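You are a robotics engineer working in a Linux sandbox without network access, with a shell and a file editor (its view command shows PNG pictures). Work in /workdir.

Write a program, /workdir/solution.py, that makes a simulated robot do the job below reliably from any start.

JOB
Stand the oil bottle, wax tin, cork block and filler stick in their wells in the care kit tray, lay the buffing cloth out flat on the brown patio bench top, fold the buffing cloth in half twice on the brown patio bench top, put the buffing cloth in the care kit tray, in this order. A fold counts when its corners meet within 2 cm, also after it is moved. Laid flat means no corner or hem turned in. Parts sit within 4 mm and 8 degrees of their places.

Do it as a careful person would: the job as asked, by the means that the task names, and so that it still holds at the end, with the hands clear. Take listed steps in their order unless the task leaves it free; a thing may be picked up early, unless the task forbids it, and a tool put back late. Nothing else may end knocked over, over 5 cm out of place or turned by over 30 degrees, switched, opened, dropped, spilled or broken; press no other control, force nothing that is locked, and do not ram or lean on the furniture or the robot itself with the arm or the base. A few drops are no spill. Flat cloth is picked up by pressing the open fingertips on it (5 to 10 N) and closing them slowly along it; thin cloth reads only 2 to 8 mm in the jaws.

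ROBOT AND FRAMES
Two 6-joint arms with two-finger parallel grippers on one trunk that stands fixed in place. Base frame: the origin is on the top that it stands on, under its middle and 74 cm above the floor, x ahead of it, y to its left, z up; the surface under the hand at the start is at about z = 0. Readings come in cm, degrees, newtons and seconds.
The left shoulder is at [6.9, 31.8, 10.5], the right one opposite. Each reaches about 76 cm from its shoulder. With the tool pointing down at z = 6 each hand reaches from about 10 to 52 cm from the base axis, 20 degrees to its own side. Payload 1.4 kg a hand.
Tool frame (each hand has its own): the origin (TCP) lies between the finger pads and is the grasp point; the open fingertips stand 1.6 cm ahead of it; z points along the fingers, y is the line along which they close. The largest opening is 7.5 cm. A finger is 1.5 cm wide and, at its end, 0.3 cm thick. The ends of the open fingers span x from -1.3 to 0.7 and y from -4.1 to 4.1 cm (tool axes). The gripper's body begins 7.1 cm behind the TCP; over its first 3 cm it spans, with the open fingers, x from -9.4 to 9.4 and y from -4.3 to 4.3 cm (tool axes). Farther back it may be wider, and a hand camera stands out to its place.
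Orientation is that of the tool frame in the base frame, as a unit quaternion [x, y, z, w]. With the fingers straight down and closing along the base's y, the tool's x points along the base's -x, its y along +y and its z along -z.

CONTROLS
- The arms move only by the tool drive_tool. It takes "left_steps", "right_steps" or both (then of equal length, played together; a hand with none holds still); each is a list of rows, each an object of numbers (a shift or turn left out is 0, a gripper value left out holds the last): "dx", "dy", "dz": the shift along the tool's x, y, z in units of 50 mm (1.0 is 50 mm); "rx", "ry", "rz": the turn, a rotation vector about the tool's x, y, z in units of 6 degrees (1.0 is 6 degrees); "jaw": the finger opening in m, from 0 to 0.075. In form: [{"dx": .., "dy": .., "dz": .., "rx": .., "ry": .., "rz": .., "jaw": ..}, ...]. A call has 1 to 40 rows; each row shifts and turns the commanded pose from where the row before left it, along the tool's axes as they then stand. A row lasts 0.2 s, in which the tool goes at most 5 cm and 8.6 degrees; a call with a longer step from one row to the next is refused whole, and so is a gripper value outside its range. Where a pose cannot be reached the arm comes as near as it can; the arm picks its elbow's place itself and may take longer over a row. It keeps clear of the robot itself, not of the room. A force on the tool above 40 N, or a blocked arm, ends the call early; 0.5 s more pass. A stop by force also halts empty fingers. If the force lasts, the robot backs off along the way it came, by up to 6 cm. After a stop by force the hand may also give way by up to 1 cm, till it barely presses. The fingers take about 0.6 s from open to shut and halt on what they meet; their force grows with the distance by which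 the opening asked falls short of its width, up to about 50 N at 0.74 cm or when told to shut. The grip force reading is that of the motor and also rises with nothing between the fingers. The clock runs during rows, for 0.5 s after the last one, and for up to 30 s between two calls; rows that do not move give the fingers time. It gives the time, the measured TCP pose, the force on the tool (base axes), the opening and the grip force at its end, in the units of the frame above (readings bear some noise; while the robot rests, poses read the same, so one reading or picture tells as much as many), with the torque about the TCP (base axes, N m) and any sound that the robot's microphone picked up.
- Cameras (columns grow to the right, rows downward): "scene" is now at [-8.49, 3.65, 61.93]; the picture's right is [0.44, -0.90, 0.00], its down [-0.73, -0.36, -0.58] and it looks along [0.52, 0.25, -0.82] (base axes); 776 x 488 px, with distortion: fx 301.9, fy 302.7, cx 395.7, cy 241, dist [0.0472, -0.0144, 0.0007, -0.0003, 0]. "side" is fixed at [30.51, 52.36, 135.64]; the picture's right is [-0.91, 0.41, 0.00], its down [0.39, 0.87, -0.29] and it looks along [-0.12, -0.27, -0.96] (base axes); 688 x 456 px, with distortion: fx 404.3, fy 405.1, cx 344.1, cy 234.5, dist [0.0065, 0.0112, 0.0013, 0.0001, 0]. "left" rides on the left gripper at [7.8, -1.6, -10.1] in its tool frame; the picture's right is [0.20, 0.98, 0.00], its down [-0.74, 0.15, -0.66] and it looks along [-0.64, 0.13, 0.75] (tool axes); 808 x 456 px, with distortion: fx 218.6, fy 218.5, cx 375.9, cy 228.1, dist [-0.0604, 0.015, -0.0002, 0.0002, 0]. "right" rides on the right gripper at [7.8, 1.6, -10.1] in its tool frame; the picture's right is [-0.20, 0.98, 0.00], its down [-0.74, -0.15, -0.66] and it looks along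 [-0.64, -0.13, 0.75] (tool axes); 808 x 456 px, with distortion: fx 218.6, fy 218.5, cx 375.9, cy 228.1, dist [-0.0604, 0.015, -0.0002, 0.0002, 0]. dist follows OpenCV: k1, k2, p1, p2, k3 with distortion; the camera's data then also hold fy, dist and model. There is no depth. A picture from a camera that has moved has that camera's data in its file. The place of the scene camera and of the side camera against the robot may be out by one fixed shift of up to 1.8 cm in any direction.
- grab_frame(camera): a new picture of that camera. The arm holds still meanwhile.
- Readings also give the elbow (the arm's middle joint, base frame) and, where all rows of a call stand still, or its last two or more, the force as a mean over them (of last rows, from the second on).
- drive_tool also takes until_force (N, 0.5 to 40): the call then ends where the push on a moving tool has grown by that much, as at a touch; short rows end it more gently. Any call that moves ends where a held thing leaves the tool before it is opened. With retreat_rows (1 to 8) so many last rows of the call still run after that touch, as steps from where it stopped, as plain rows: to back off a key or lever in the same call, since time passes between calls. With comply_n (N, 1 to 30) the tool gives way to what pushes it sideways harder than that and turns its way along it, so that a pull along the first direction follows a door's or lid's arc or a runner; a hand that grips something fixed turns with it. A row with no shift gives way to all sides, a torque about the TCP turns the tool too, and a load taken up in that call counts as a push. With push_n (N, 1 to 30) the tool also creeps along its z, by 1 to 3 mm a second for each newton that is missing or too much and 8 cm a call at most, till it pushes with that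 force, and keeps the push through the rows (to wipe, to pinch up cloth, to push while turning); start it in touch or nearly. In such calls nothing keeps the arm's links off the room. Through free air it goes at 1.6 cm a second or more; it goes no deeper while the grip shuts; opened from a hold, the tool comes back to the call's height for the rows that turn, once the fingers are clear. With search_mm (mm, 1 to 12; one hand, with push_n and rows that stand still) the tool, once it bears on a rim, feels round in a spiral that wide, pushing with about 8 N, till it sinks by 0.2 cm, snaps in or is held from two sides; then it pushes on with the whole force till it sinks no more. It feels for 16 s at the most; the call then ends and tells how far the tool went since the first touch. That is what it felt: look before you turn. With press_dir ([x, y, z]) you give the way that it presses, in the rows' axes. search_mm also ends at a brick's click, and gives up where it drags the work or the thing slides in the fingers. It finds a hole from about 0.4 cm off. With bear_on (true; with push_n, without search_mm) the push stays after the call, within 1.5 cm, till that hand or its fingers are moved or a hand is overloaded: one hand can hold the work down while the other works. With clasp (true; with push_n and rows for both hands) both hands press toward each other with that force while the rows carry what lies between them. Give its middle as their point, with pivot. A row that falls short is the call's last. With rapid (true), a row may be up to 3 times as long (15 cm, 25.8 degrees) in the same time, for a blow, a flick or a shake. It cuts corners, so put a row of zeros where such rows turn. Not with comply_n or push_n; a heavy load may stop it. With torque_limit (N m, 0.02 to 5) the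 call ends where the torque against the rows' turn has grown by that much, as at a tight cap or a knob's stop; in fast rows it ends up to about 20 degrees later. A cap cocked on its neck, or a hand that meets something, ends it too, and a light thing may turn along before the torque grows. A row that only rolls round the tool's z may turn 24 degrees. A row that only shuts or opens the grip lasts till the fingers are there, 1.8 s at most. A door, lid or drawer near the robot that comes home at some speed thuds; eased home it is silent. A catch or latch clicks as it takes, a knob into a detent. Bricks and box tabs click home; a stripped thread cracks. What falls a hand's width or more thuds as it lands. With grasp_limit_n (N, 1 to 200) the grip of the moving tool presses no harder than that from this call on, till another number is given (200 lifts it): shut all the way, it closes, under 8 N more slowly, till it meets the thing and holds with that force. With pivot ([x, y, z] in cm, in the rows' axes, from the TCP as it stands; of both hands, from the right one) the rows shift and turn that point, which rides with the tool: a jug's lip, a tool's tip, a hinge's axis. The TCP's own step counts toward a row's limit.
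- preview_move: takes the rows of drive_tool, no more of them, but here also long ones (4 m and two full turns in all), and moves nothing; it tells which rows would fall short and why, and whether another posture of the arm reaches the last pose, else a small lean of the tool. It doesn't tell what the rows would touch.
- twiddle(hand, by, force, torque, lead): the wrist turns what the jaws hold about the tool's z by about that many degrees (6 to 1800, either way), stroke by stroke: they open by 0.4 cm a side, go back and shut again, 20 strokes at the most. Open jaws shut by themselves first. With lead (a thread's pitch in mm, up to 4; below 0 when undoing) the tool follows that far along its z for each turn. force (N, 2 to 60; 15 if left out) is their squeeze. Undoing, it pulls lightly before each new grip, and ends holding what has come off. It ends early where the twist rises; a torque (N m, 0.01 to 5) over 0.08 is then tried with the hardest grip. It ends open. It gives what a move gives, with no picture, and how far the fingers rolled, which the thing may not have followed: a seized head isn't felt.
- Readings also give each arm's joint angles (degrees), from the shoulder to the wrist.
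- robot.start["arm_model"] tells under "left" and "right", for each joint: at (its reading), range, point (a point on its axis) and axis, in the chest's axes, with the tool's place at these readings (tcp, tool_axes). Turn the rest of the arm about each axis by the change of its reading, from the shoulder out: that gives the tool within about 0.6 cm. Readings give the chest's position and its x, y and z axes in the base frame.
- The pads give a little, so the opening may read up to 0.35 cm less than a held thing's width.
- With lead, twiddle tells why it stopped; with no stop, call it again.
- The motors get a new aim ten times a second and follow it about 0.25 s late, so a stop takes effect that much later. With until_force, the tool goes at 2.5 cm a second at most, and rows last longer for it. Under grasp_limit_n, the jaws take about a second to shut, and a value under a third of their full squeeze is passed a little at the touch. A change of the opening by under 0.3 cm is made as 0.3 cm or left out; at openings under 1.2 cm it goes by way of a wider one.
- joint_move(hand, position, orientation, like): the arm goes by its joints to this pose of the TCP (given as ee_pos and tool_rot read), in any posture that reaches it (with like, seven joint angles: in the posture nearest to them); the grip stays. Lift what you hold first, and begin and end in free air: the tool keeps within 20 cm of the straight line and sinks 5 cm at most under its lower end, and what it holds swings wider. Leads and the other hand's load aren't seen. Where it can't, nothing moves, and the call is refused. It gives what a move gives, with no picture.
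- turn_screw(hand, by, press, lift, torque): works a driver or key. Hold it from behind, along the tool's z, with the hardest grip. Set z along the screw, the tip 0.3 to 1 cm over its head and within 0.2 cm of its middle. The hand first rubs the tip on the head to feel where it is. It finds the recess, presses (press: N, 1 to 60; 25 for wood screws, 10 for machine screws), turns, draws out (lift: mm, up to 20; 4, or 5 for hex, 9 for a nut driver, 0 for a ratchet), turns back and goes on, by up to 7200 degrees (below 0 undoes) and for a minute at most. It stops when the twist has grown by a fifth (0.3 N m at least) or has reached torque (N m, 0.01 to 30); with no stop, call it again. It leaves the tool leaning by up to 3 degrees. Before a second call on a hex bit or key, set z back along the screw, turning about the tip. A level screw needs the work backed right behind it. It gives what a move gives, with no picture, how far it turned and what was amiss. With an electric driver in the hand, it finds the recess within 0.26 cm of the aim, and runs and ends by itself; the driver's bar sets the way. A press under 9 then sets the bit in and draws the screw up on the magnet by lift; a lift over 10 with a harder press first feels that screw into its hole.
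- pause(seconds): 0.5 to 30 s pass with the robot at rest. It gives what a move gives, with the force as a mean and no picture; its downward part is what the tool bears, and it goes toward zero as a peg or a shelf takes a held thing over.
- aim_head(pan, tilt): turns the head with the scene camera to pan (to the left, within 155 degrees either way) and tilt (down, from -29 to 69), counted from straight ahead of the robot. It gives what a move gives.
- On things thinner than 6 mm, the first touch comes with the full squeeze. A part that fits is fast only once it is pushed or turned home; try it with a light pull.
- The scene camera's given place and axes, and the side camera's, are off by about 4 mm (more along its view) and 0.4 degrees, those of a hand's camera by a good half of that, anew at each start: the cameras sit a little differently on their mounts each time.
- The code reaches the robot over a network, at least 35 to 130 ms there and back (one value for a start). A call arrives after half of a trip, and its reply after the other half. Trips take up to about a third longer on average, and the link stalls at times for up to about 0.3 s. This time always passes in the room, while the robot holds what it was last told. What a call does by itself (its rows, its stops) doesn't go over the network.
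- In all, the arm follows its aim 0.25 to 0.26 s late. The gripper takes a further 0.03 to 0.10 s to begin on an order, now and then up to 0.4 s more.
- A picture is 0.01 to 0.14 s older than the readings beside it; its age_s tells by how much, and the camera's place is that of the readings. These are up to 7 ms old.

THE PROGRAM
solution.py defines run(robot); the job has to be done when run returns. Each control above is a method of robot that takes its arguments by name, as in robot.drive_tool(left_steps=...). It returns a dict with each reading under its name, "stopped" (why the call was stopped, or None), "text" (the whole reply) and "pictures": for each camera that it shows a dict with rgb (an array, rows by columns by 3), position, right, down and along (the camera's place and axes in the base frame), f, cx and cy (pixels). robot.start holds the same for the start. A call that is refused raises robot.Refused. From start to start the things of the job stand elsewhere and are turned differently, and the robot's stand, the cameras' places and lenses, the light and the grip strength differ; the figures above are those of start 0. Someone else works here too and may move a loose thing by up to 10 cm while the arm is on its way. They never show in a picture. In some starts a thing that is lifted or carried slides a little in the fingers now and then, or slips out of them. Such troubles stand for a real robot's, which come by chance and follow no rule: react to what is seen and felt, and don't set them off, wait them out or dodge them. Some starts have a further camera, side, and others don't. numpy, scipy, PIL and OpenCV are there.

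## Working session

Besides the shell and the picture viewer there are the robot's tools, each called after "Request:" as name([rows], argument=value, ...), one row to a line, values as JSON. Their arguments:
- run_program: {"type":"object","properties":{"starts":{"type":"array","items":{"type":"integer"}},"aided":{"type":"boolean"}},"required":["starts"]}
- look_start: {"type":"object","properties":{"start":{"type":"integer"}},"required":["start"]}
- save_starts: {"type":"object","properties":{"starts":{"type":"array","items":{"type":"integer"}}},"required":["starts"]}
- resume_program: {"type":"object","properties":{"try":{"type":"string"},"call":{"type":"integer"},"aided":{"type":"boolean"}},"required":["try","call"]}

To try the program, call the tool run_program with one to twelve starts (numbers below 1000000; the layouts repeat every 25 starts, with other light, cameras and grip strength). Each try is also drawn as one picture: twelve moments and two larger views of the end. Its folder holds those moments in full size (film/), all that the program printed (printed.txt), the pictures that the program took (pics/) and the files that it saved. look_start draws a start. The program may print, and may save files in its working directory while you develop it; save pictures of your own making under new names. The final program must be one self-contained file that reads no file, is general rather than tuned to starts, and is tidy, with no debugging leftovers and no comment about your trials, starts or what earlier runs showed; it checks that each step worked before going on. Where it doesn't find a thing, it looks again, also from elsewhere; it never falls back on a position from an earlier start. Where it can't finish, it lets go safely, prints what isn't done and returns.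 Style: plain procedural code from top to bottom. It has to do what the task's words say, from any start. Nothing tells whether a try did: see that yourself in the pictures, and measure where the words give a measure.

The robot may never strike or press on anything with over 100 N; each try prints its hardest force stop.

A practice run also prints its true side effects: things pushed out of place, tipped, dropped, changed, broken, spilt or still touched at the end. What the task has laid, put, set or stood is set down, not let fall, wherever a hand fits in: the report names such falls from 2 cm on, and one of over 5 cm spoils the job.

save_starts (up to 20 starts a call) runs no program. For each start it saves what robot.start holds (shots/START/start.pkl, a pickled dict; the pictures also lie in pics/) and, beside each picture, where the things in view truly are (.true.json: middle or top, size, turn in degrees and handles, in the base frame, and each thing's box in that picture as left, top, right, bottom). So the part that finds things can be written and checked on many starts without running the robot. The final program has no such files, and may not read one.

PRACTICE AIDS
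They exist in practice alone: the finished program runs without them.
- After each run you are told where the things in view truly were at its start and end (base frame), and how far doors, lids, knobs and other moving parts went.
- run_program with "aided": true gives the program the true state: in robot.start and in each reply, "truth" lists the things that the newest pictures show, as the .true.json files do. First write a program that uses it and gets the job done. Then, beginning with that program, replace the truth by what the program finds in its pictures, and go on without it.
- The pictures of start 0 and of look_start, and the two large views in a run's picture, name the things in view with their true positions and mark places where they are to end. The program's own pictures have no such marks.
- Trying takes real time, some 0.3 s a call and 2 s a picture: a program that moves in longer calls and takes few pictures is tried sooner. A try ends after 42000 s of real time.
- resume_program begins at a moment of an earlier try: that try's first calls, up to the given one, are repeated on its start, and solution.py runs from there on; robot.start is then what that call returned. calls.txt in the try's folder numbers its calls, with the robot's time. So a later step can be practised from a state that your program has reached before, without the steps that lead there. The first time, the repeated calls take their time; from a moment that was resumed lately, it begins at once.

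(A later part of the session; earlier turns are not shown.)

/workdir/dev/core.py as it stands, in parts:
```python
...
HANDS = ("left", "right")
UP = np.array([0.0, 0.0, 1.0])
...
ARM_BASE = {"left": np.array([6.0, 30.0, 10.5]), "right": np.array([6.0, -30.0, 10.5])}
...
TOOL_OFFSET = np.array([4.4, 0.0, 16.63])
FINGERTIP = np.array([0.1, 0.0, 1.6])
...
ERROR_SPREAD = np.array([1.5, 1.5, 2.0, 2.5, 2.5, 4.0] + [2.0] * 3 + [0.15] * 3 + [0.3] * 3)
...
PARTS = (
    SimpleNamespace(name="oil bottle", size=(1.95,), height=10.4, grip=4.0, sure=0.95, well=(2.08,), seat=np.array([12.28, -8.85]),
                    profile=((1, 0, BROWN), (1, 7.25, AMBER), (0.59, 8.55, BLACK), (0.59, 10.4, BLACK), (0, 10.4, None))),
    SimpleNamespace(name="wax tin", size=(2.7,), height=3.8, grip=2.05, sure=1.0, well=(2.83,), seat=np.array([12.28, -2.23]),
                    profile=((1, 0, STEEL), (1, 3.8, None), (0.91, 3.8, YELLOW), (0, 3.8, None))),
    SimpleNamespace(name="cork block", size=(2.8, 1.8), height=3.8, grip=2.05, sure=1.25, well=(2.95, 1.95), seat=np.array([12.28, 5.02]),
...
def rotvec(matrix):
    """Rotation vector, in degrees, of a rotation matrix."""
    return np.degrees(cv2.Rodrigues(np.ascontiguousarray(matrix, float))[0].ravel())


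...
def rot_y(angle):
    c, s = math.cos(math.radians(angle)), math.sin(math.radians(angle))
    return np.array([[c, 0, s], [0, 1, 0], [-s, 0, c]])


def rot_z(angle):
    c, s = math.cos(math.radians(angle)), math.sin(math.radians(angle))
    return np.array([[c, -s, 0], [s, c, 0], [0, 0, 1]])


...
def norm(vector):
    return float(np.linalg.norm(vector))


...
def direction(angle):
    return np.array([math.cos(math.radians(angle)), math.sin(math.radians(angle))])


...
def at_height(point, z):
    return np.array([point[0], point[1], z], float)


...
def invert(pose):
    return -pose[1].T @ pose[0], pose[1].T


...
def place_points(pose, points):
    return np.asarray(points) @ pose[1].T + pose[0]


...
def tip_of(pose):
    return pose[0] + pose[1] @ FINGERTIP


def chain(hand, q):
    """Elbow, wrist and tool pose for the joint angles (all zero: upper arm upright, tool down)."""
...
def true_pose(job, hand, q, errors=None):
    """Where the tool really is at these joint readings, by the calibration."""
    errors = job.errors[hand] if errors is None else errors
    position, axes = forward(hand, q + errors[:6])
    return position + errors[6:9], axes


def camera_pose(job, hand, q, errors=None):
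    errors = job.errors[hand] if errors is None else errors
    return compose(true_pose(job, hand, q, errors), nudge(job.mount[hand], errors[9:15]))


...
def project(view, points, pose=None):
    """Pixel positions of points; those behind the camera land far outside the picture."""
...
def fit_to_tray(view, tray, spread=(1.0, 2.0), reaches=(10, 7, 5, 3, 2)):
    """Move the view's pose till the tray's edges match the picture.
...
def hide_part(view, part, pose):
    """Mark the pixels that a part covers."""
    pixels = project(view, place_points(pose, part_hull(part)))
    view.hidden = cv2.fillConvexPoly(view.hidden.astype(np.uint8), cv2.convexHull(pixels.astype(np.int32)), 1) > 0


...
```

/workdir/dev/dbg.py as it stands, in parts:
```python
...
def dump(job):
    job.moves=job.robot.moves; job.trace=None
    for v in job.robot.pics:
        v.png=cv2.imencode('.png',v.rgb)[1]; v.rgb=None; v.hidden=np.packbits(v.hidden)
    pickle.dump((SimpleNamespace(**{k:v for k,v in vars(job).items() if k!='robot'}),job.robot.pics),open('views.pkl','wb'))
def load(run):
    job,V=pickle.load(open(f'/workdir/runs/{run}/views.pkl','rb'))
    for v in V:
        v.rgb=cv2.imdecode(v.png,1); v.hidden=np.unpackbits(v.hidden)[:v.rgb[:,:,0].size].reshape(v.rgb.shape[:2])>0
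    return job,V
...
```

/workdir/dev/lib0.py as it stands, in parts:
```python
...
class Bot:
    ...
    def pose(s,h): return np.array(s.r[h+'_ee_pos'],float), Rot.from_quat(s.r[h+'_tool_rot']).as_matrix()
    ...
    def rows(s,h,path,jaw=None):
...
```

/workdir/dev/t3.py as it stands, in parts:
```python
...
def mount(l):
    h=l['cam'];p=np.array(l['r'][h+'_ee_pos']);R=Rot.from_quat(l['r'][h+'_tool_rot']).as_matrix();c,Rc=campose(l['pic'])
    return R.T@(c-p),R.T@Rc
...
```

View /workdir/dev/m1.png

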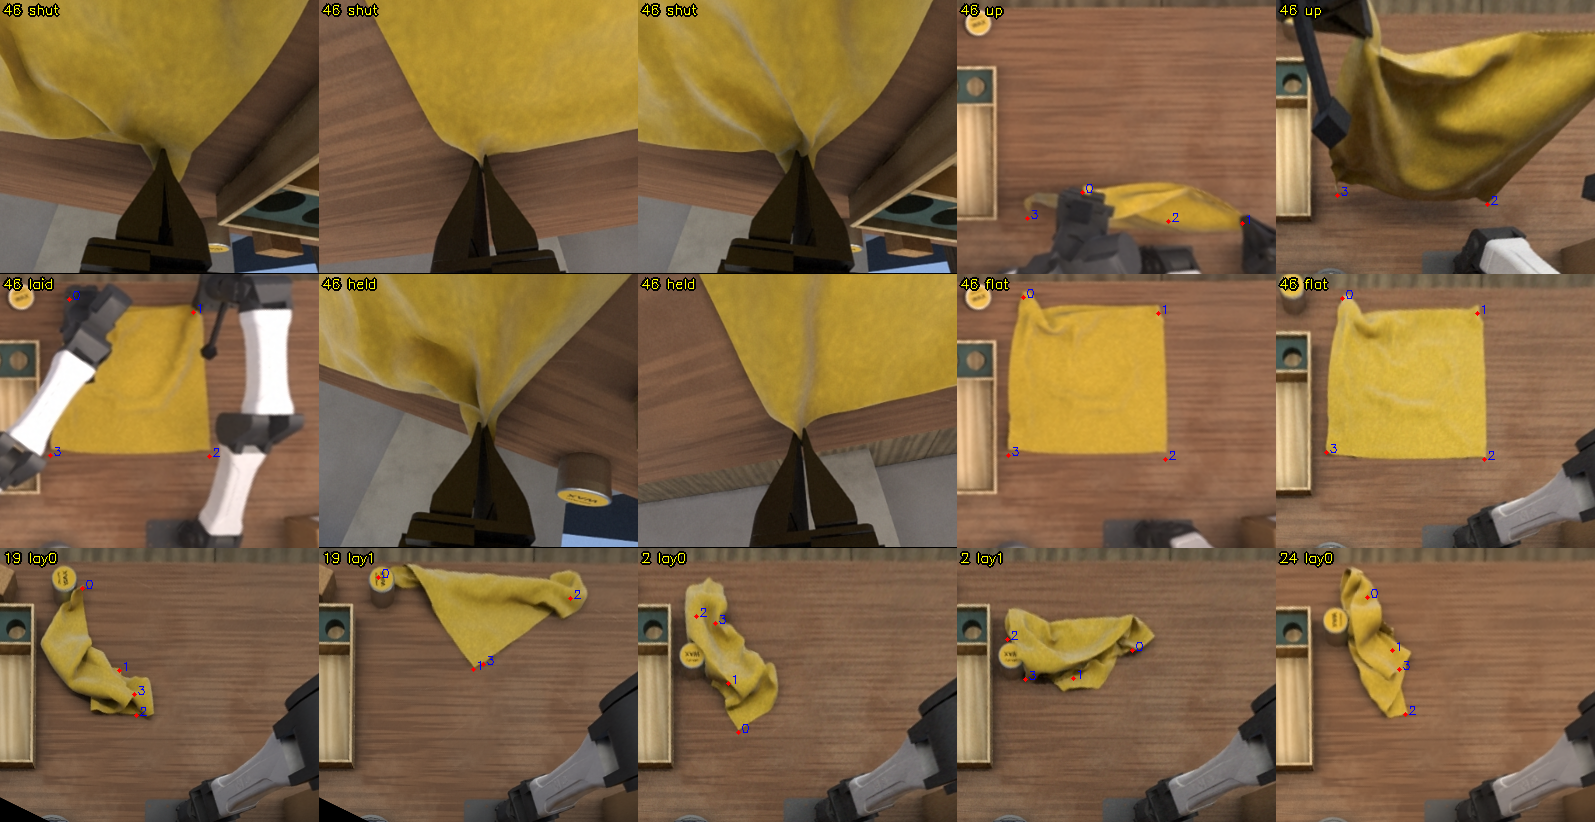

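```bash
cd /workdir/dev; cat > t33.py <<'E'
from dbg import *
import glob
out={}
for d in sorted(glob.glob('/workdir/runs/031*')+glob.glob('/workdir/runs/030_start[679]')):
    run=d.split('/')[-1]; job,V=load(run); rows=[]
    tr=lambda v:(lambda t: np.add(t['top'][:2],(3.93,0)) if 'top' in t else np.array(t['centre'][:2]))(v.truth['care kit tray'])
    t0=tr(V[0]); n=0
    for k,v in enumerate(V):
        if v.cam not in HANDS or norm(tr(v)-t0)>.12: continue
        for nme,t in v.truth.items():
            for part in PARTS:
                if nme.endswith(part.name): hide_part(v,part,(at_height(t['centre'],t['foot_top_z'][0])+at_height(job.tray[0][:2]-t0,0),rot_z(t['yaw']+90)))
        v.pose=camera_pose(job,v.cam,v.q); b=v.pose
        m=fit_to_tray(v,job.tray,(1,2))
        if m and len(m.points)>130:
            # fingertip error implied
            tip=place_points(invert(b),tip_of(true_pose(job,v.cam,v.q))); e=place_points(v.pose,tip)-place_points(b,tip)
            keep_=slice(None,None,1+len(m.points)//70)
            rows.append(dict(k=k,hand=v.cam,q=v.q,pose=v.pose,e=e,r=rotvec(v.pose[1]@b[1].T),n=len(m.points),tip=place_points(b,tip),lens=SimpleNamespace(focal=v.focal,centre=v.centre,dist=v.dist),pts=place_points(job.tray,m.points[keep_]),px=m.pixels[keep_],ac=m.across[keep_],fits=len(getattr(v,'fits',[])),w=v.reading[v.cam+'_width'],t=v.reading['time']))
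    out[run]=(job,rows); print(run,len(rows))
pickle.dump(out,open('/tmp/cal.pkl','wb'))
for run in ('031_start0','031_start14'):
    for r in out[run][1]:
        if r['k']<11 or r['fits']: print(r['k'],r['hand'][0],r['q'].round(0),r['tip'].round(0),'e',r['e'],'r',r['r'].round(1),r['n'],r['fits'])
E
python3 t33.py | cut -c1-170
```

```text
030_start6 27
030_start7 23
030_start9 12
031_start0 51
031_start10 25
031_start11 40
031_start14 32
031_start15 30
031_start17 17
031_start18 28
031_start4 18
1 l [-21. -11.   7. -18.  -1.   0.] [30. 20. 19.] e [ 0.21 -0.11 -0.01] r [0.2 0.1 0. ] 354 0
2 l [-23.  22. -23. -22.  -1.  -2.] [45. 13. 17.] e [ 0.03 -0.17 -0.01] r [0.5 0.2 0.2] 317 0
3 l [-14.   8.  -7. -20.   1. -36.] [41. 24. 17.] e [ 0.11 -0.2   0.03] r [ 0.3  0.4 -0. ] 365 0
4 l [-38.   4.  -4. -23.  -4.  40.] [31.  5. 19.] e [ 0.07 -0.22 -0.26] r [ 0.6 -0.2  0.1] 298 0
5 l [-43.  -7.  10. -13.  21.   8.] [27. 18. 17.] e [-0.12 -0.11 -0.1 ] r [ 0.3 -0.3  0.2] 325 0
6 r [ 51.  14. -18. -30.   1.  -0.] [33.  5. 20.] e [ 0.03 -0.04 -0.03] r [ 0.1  0.1 -0. ] 392 0
7 r [ 61.  13. -17. -17.   1.  -2.] [23.  4. 18.] e [-0.08  0.02 -0.08] r [-0.1 -0.2 -0.3] 324 0
8 r [ 63.  15. -21. -22.   5. -38.] [21. 10. 20.] e [-0.1   0.06 -0.1 ] r [ 0.  -0.4 -0.2] 311 0
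9 r [ 42.  18. -20. -23.   1.  44.] [39. -3. 18.] e [-0.06  0.04 -0.07] r [ 0.2  0.  -0.1] 400 0
10 r [ 22.  12. -20. -20.  38.  49.] [39. -6. 23.] e [-0.    0.04  0.1 ] r [-0.3 -0.1 -0.1] 440 0
14 l [-28.   7.   9. -28.  -2.  -7.] [34. 14. 10.] e [-0.26  0.24 -0.14] r [0.9 0.2 0.2] 234 3
19 l [-28.  34. -15. -33.  -2.  -7.] [45.  8.  5.] e [-0.52 -0.13 -0.21] r [ 0.9  0.4 -0.2] 212 3
24 l [-17.  -5.  27. -39. -12. -28.] [33. 19.  8.] e [-0.62  0.26 -0.13] r [ 1.2  0.6 -0.2] 211 3
29 l [-19.  23.   7. -50. -13. -26.] [46. 14.  3.] e [-0.73  0.19 -0.01] r [ 1.   0.6 -0.1] 164 3
46 l [ -9.   0.  20. -20.   0.  10.] [29. 25.  9.] e [-0.27  0.03 -0.06] r [-0. -0. -0.] 157 3
54 l [-10.   5.  16. -21.   1.  10.] [31. 25.  8.] e [-0.35 -0.01 -0.01] r [ 0.   0.1 -0. ] 132 3
65 l [-10.  -1.  21. -21.   1.  10.] [29. 25.  9.] e [-0.32 -0.02  0.01] r [ 0.  -0.1 -0. ] 158 3
1 l [-22. -10.   7. -19.  -1.   0.] [31. 20. 18.] e [ 0.13 -0.04 -0.  ] r [ 0.1  0.  -0. ] 360 0
2 l [-23.  20. -22. -25.  -1.  -2.] [45. 13. 17.] e [-0.02 -0.1  -0.  ] r [0.4 0.1 0.2] 312 0
3 l [-13.   6.  -6. -23.   1. -37.] [41. 25. 18.] e [ 0.08 -0.11 -0.02] r [ 0.1  0.2 -0.1] 364 0
4 l [-39.   2.  -3. -25.  -4.  40.] [31.  5. 19.] e [ 0.07 -0.22 -0.18] r [ 0.5 -0.   0. ] 309 0
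5 l [-45.  -9.  11. -15.  22.   9.] [27. 18. 17.] e [-0.12 -0.01 -0.12] r [ 0.  -0.4  0.2] 335 0
6 r [ 51.  14. -19. -29.   0.  -1.] [34.  2. 19.] e [-0.02 -0.03  0.1 ] r [-0.2 -0.  -0.3] 381 0
7 r [ 66.  12. -17. -22.  -2.  -6.] [23.  3. 18.] e [-0.05  0.05 -0.04] r [-0.2  0.1 -0.1] 289 0
8 r [ 68.  14. -21. -28.  -1. -43.] [21. 10. 20.] e [-0.07  0.12  0.02] r [-0.2 -0.1 -0.1] 282 0
9 r [ 47.  15. -18. -29.  -5.  39.] [39. -3. 18.] e [-0.06  0.04  0.06] r [ 0.  -0.   0.1] 438 0
10 r [ 27.   6. -14. -30.  33.  44.] [39. -6. 23.] e [-0.22  0.06  0.14] r [-0.3 -0.4 -0.1] 447 0
14 l [-30.   0.  16. -36.  -2.  -6.] [34. 14. 10.] e [-0.22  0.27 -0.13] r [0.6 0.2 0.2] 214 3
19 l [-30.  27.  -5. -45.  -2.  -6.] [45.  8.  5.] e [-0.42 -0.05 -0.09] r [ 0.4  0.2 -0.2] 169 3
24 l [-17. -21.  43. -59. -12. -15.] [34. 19.  8.] e [-0.35  0.14 -0.17] r [0.4 0.4 0. ] 143 3
```

```bash
cd /workdir/dev; cat > t34.py <<'E'
from dbg import *
out=pickle.load(open('/tmp/cal.pkl','rb'))
def torques(hand,q):
    """gravity lever arms (cm/30) about shoulder, elbow, wrist pitch, wrist side"""
    el,wr,pose=chain(hand,q); out=direction(q[0]); sh=ARM_BASE[hand]+2*at_height(out,0); g=place_points(pose,(-3,0,-10)); w2=pose[0]-pose[1]@TOOL_OFFSET
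    M=[(1.,(sh+el)/2),(.8,el),(.8,(el+wr)/2),(.7,wr),(.9,g)]
    lev=lambda p,ms:sum(m*((c-p)[:2]@out) for m,c in ms)
    ax=(rot_z(q[0])@rot_y(q[1]+q[2]+q[3]))[:,0]
    return np.array([0,lev(sh,M)/80,lev(el,M[2:])/50,lev(wr,M[4:])/8,np.cross(g-w2,-UP)@ax/8,0])
def model(job,hand,q,x,kind):
    e=x[:15].copy()
    if kind>=1: e[:6]+=np.r_[0,x[15:19],0]*torques(hand,q)
    if kind==2: e[:6]+=x[19:25]*q/45
    if kind==3: e[:6]+=np.r_[0,x[19:23],0]*np.tanh(torques(hand,q)*8)
    return camera_pose(job,hand,q,e)
def fit(job,hand,rows,kind):
    sp=np.r_[ERROR_SPREAD,[1.]*4,[.5]*6]
    def f(x): return np.concatenate([x/sp]+[((project(r['lens'],r['pts'],model(job,hand,r['q'],x,kind))-r['px'])*r['ac']).sum(1)/1.2 for r in rows])
    return least_squares(f,np.r_[job.errors[hand],np.zeros(10)],loss='soft_l1',f_scale=2,max_nfev=25).x
def err(job,hand,r,x,kind):
    b=model(job,hand,r['q'],x,kind); tip=place_points(invert(job.mount[hand]),FINGERTIP)
    return np.r_[place_points(r['pose'],tip)-place_points(b,tip),rotvec(r['pose'][1]@b[1].T)]
if __name__=='__main__':
  for run in sys.argv[1:] if (sys:=__import__('sys')) else 0:
    job,rows=out[run]; rows=[r for r in rows if r['hand']=='left']; cal=rows[:5]; rest=rows[5:]
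    for kind in (0,1,2,3):
        s=[]
        for tr in (cal,rows):
            x=fit(job,'left',tr,kind); E=np.array([err(job,'left',r,x,kind) for r in rows]); s+=[np.sqrt((E[:5]**2).mean(0)),np.sqrt((E[5:]**2).mean(0))]
        print(run,kind,'cal:',s[0][:3],s[1],'all:',s[3],x[15:])
E
python3 t34.py 031_start0 031_start14 031_start15 031_start18
```

```text
031_start0 0 cal: [0.14 0.16 0.11] [0.31 0.17 0.1  0.6  0.29 0.19] all: [0.06 0.11 0.09 0.39 0.17 0.17] [0. 0. 0. 0. 0. 0. 0. 0. 0. 0.]
031_start0 1 cal: [0.15 0.13 0.1 ] [0.23 0.15 0.11 0.26 0.64 0.19] all: [0.06 0.11 0.08 0.3  0.19 0.17] [0.54 2.79 0.52 2.28 0.   0.   0.   0.   0.   0.  ]
031_start0 2 cal: [0.1  0.1  0.09] [0.31 0.15 0.11 0.32 0.6  0.2 ] all: [0.06 0.11 0.07 0.28 0.34 0.2 ] [-1.81  4.95  0.93  5.47  0.69  2.88  0.41  1.07  2.1   0.43]
031_start0 3 cal: [0.14 0.12 0.1 ] [0.33 0.12 0.09 0.23 0.9  0.19] all: [0.06 0.11 0.08 0.31 0.2  0.19] [ 0.36  2.76  0.68 -2.75 -0.06 -0.14  0.08  1.15  0.    0.  ]
031_start14 0 cal: [0.1  0.11 0.08] [0.23 0.24 0.14 0.4  0.29 0.15] all: [0.08 0.13 0.11 0.4  0.14 0.26] [0. 0. 0. 0. 0. 0. 0. 0. 0. 0.]
031_start14 1 cal: [0.11 0.11 0.08] [0.22 0.2  0.15 0.2  0.56 0.15] all: [0.08 0.13 0.1  0.38 0.18 0.29] [0.69 1.42 0.93 2.43 0.   0.   0.   0.   0.   0.  ]
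031_start14 2 cal: [0.08 0.1  0.07] [0.31 0.27 0.16 0.24 0.53 0.17] all: [0.07 0.13 0.09 0.37 0.19 0.27] [ 0.2   3.21  1.99  1.23  0.25  1.05  0.53  1.43 -0.89  0.27]
031_start14 3 cal: [0.1  0.1  0.08] [0.25 0.21 0.15 0.16 0.56 0.16] all: [0.08 0.14 0.11 0.41 0.24 0.3 ] [ 0.56  1.69  1.27 -0.9  -0.15 -0.04 -0.02  0.75  0.    0.  ]
031_start15 0 cal: [0.1  0.12 0.07] [0.2  0.3  0.14 0.47 0.38 0.18] all: [0.08 0.1  0.11 0.21 0.33 0.19] [0. 0. 0. 0. 0. 0. 0. 0. 0. 0.]
031_start15 1 cal: [0.12 0.11 0.07] [0.16 0.26 0.18 0.23 0.7  0.2 ] all: [0.09 0.1  0.1  0.22 0.42 0.18] [ 0.41 -0.08  0.28  1.91  0.    0.    0.    0.    0.    0.  ]
031_start15 2 cal: [0.07 0.09 0.06] [0.25 0.33 0.18 0.27 0.7  0.22] all: [0.1  0.1  0.11 0.24 0.52 0.18] [-0.51  1.76  0.86  1.84  0.02  1.29  0.31  1.1   0.03 -0.02]
031_start15 3 cal: [0.1  0.09 0.07] [0.18 0.24 0.15 0.3  0.65 0.22] all: [0.09 0.11 0.1  0.22 0.46 0.18] [ 0.38 -0.18  0.21 -0.03  0.1   0.02  0.2   0.5   0.    0.  ]
031_start18 0 cal: [0.13 0.11 0.11] [0.19 0.17 0.16 0.62 0.38 0.17] all: [0.08 0.13 0.14 0.48 0.28 0.23] [0. 0. 0. 0. 0. 0. 0. 0. 0. 0.]
031_start18 1 cal: [0.11 0.1  0.1 ] [0.35 0.14 0.13 0.26 0.55 0.15] all: [0.09 0.13 0.12 0.42 0.22 0.2 ] [ 0.59 -0.44  0.9   1.97  0.    0.    0.    0.    0.    0.  ]
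031_start18 2 cal: [0.07 0.08 0.09] [0.35 0.14 0.17 0.38 0.45 0.19] all: [0.11 0.11 0.1  0.33 0.36 0.22] [-1.2   0.33  1.21  2.    0.52  2.92  0.74  0.36 -0.36  0.31]
031_start18 3 cal: [0.08 0.09 0.09] [0.34 0.16 0.13 0.24 0.48 0.16] all: [0.08 0.13 0.12 0.46 0.28 0.2 ] [ 0.55 -0.79  1.93 -1.91 -0.73  0.1  -0.81  1.02  0.    0.  ]
```

```bash
cd /workdir/dev; cat t3.py | head -60; python3 t3.py 2>&1 | tail -20
```

```text
from tray0 import *
L=pickle.load(open('../runs/005_start1/log.pkl','rb'))
L=[l for l in L if l['cam']=='left' and l['tag']=='']
g,poses=pickle.load(open('t2.pkl','rb'))
def mount(l):
    h=l['cam'];p=np.array(l['r'][h+'_ee_pos']);R=Rot.from_quat(l['r'][h+'_tool_rot']).as_matrix();c,Rc=campose(l['pic'])
    return R.T@(c-p),R.T@Rc
M=[mount(l) for l in L]; 
for m,l in zip(M,L): print(m[0],rv(m[1].T@M[0][1]),l['r']['left_force'])
mc=np.median([m[0] for m in M],0); mR=Rot.from_matrix([m[1] for m in M]).mean().as_matrix()
Q=[];S=[]
for l,p in zip(L,poses):
    c,Rc=campose(l['pic']); R=Rc@mR.T; q=ik('left',c-R@mc,R); Q.append(q); S.append(q-ik('left',*l['cmd']['left']))
def tq(q):
    s=lambda a:np.sin(np.radians(a)); 
    l1=26.4*s(q[1]); l2=25.2*s(q[1]+q[2]+76.2); l3=-s(q[1]+q[2]+q[3])*10
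    t3=1.0*l3; t2=t3+1.8*l2; t1=t2+3.2*l1
    return np.array([0,t1,t2,t3,0,0])/100
def test(name,use):
    def res(x):
        x=x*use;out=[]
        for q,p,s in zip(Q,poses,S):
            t,R=fk('left',q+x[:6]+x[12:18]*tq(q)+x[21:27]*s+x[30:36]*q/30); Rb=vr(x[27:30]); t=BASE['left']+Rb@(t-BASE['left'])+x[18:21]; R=Rb@R
            out.append(np.r_[t+R@(mc+x[6:9])-p[0],0.3*rv(R@vr(x[9:12])@mR@p[1].T)])
        return np.array(out)
    r=least_squares(lambda x:np.r_[res(x).ravel(),x*.01],np.zeros(36)); print(name,np.std(res(r.x)/[1,1,1,.3,.3,.3],0)); x=r.x; print('  off',x[:6],'mount',x[6:12],'grav',x[13:16],'base',x[18:21],x[27:30],'lag',x[21:27],'gain',x[30:])
def U(*rs):
    u=np.zeros(36)
    for a,b in rs:u[a:b]=1
    return u
test('off',U((0,12)));test('off+grav',U((0,18)));test('off+base',U((0,12),(18,21)));test('off+grav+base',U((0,21)));test('off+base+lag',U((0,12),(18,27)));test('off+grav+base+lag',U((0,27)));test('all',U((0,36)))
[  7.78  -1.44 -10.07] [ 0.    0.18 -0.19] [-4.1, 2.1, -2.3]
[  7.69  -1.75 -10.03] [ 0.05 -0.27  0.52] [4.1, -1.7, 3.6]
[  7.76  -1.67 -10.06] [-0.08  0.05  0.15] [4.9, -2.1, 0.0]
[  7.71  -1.8  -10.08] [-0.03 -0.24  0.43] [-4.7, 1.1, -3.1]
[ 7.75 -1.58 -9.97] [ 0.19  0.42 -0.22] [-5.6, -1.3, -2.5]
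[  7.78  -1.85 -10.05] [ 0.05 -0.51  0.41] [-7.6, 4.9, -6.4]
off [0.15 0.2  0.26 0.22 0.23 0.36]
  off [-0.73 -2.5   3.34 -3.25  0.49  0.27] mount [-0.05  0.21  0.03 -0.12 -0.27 -0.31] grav [0. 0. 0.] base [0. 0. 0.] [0. 0. 0.] lag [0. 0. 0. 0. 0. 0.] gain [0. 0. 0. 0. 0. 0.]
off+grav [0.17 0.21 0.15 0.22 0.32 0.35]
  off [-0.74 -4.15  9.14 -3.66  0.51  0.28] mount [-0.09  0.22 -0.01 -0.09 -0.07 -0.32] grav [  1.76 -11.97   8.57] base [0. 0. 0.] [0. 0. 0.] lag [0. 0. 0. 0. 0. 0.] gain [0. 0. 0. 0. 0. 0.]
off+base [0.09 0.08 0.05 0.12 0.17 0.35]
  off [-0.    0.31 -1.51 -1.69  0.44 -0.09] mount [-0.11  0.26  0.32 -0.06  0.12  0.04] grav [-0.  0. -0.] base [-1.42  0.   -0.06] [0. 0. 0.] lag [0. 0. 0. 0. 0. 0.] gain [0. 0. 0. 0. 0. 0.]
off+grav+base [0.09 0.08 0.04 0.11 0.16 0.35]
  off [-0.03  0.03  0.02 -1.98  0.44 -0.08] mount [-0.11  0.26  0.37 -0.05  0.11  0.03] grav [ 0.22 -2.64  5.41] base [-1.39  0.01  0.06] [0. 0. 0.] lag [0. 0. 0. 0. 0. 0.] gain [0. 0. 0. 0. 0. 0.]
off+base+lag [0.04 0.04 0.04 0.13 0.11 0.11]
  off [-0.09  0.7  -0.7  -2.92  0.48 -0.01] mount [-0.18  0.24 -0.13 -0.1   0.08 -0.04] grav [-0. -0. -0.] base [-1.56  0.17  0.08] [0. 0. 0.] lag [0.4  0.03 0.04 0.15 0.19 0.21] gain [0. 0. 0. 0. 0. 0.]
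off+grav+base+lag [0.04 0.04 0.04 0.11 0.09 0.11]
  off [-0.09  0.75  1.31 -3.16  0.48 -0.  ] mount [-0.17  0.24 -0.14 -0.09  0.08 -0.04] grav [-0.08 -3.93  3.51] base [-1.56  0.17  0.16] [0. 0. 0.] lag [0.39 0.03 0.04 0.15 0.18 0.21] gain [0. 0. 0. 0. 0. 0.]
all [0.03 0.04 0.02 0.09 0.09 0.11]
  off [-0.03  1.84 -0.39 -2.79  0.24  0.03] mount [-0.2   0.24  0.05 -0.08 -0.   -0.07] grav [-1.54 -0.34  3.88] base [-1.44  0.22  0.13] [-0.02 -0.72 -0.03] lag [0.49 0.04 0.05 0.16 0.13 0.21] gain [ 0.07  0.62 -0.03  0.06 -0.8   0.03]
```

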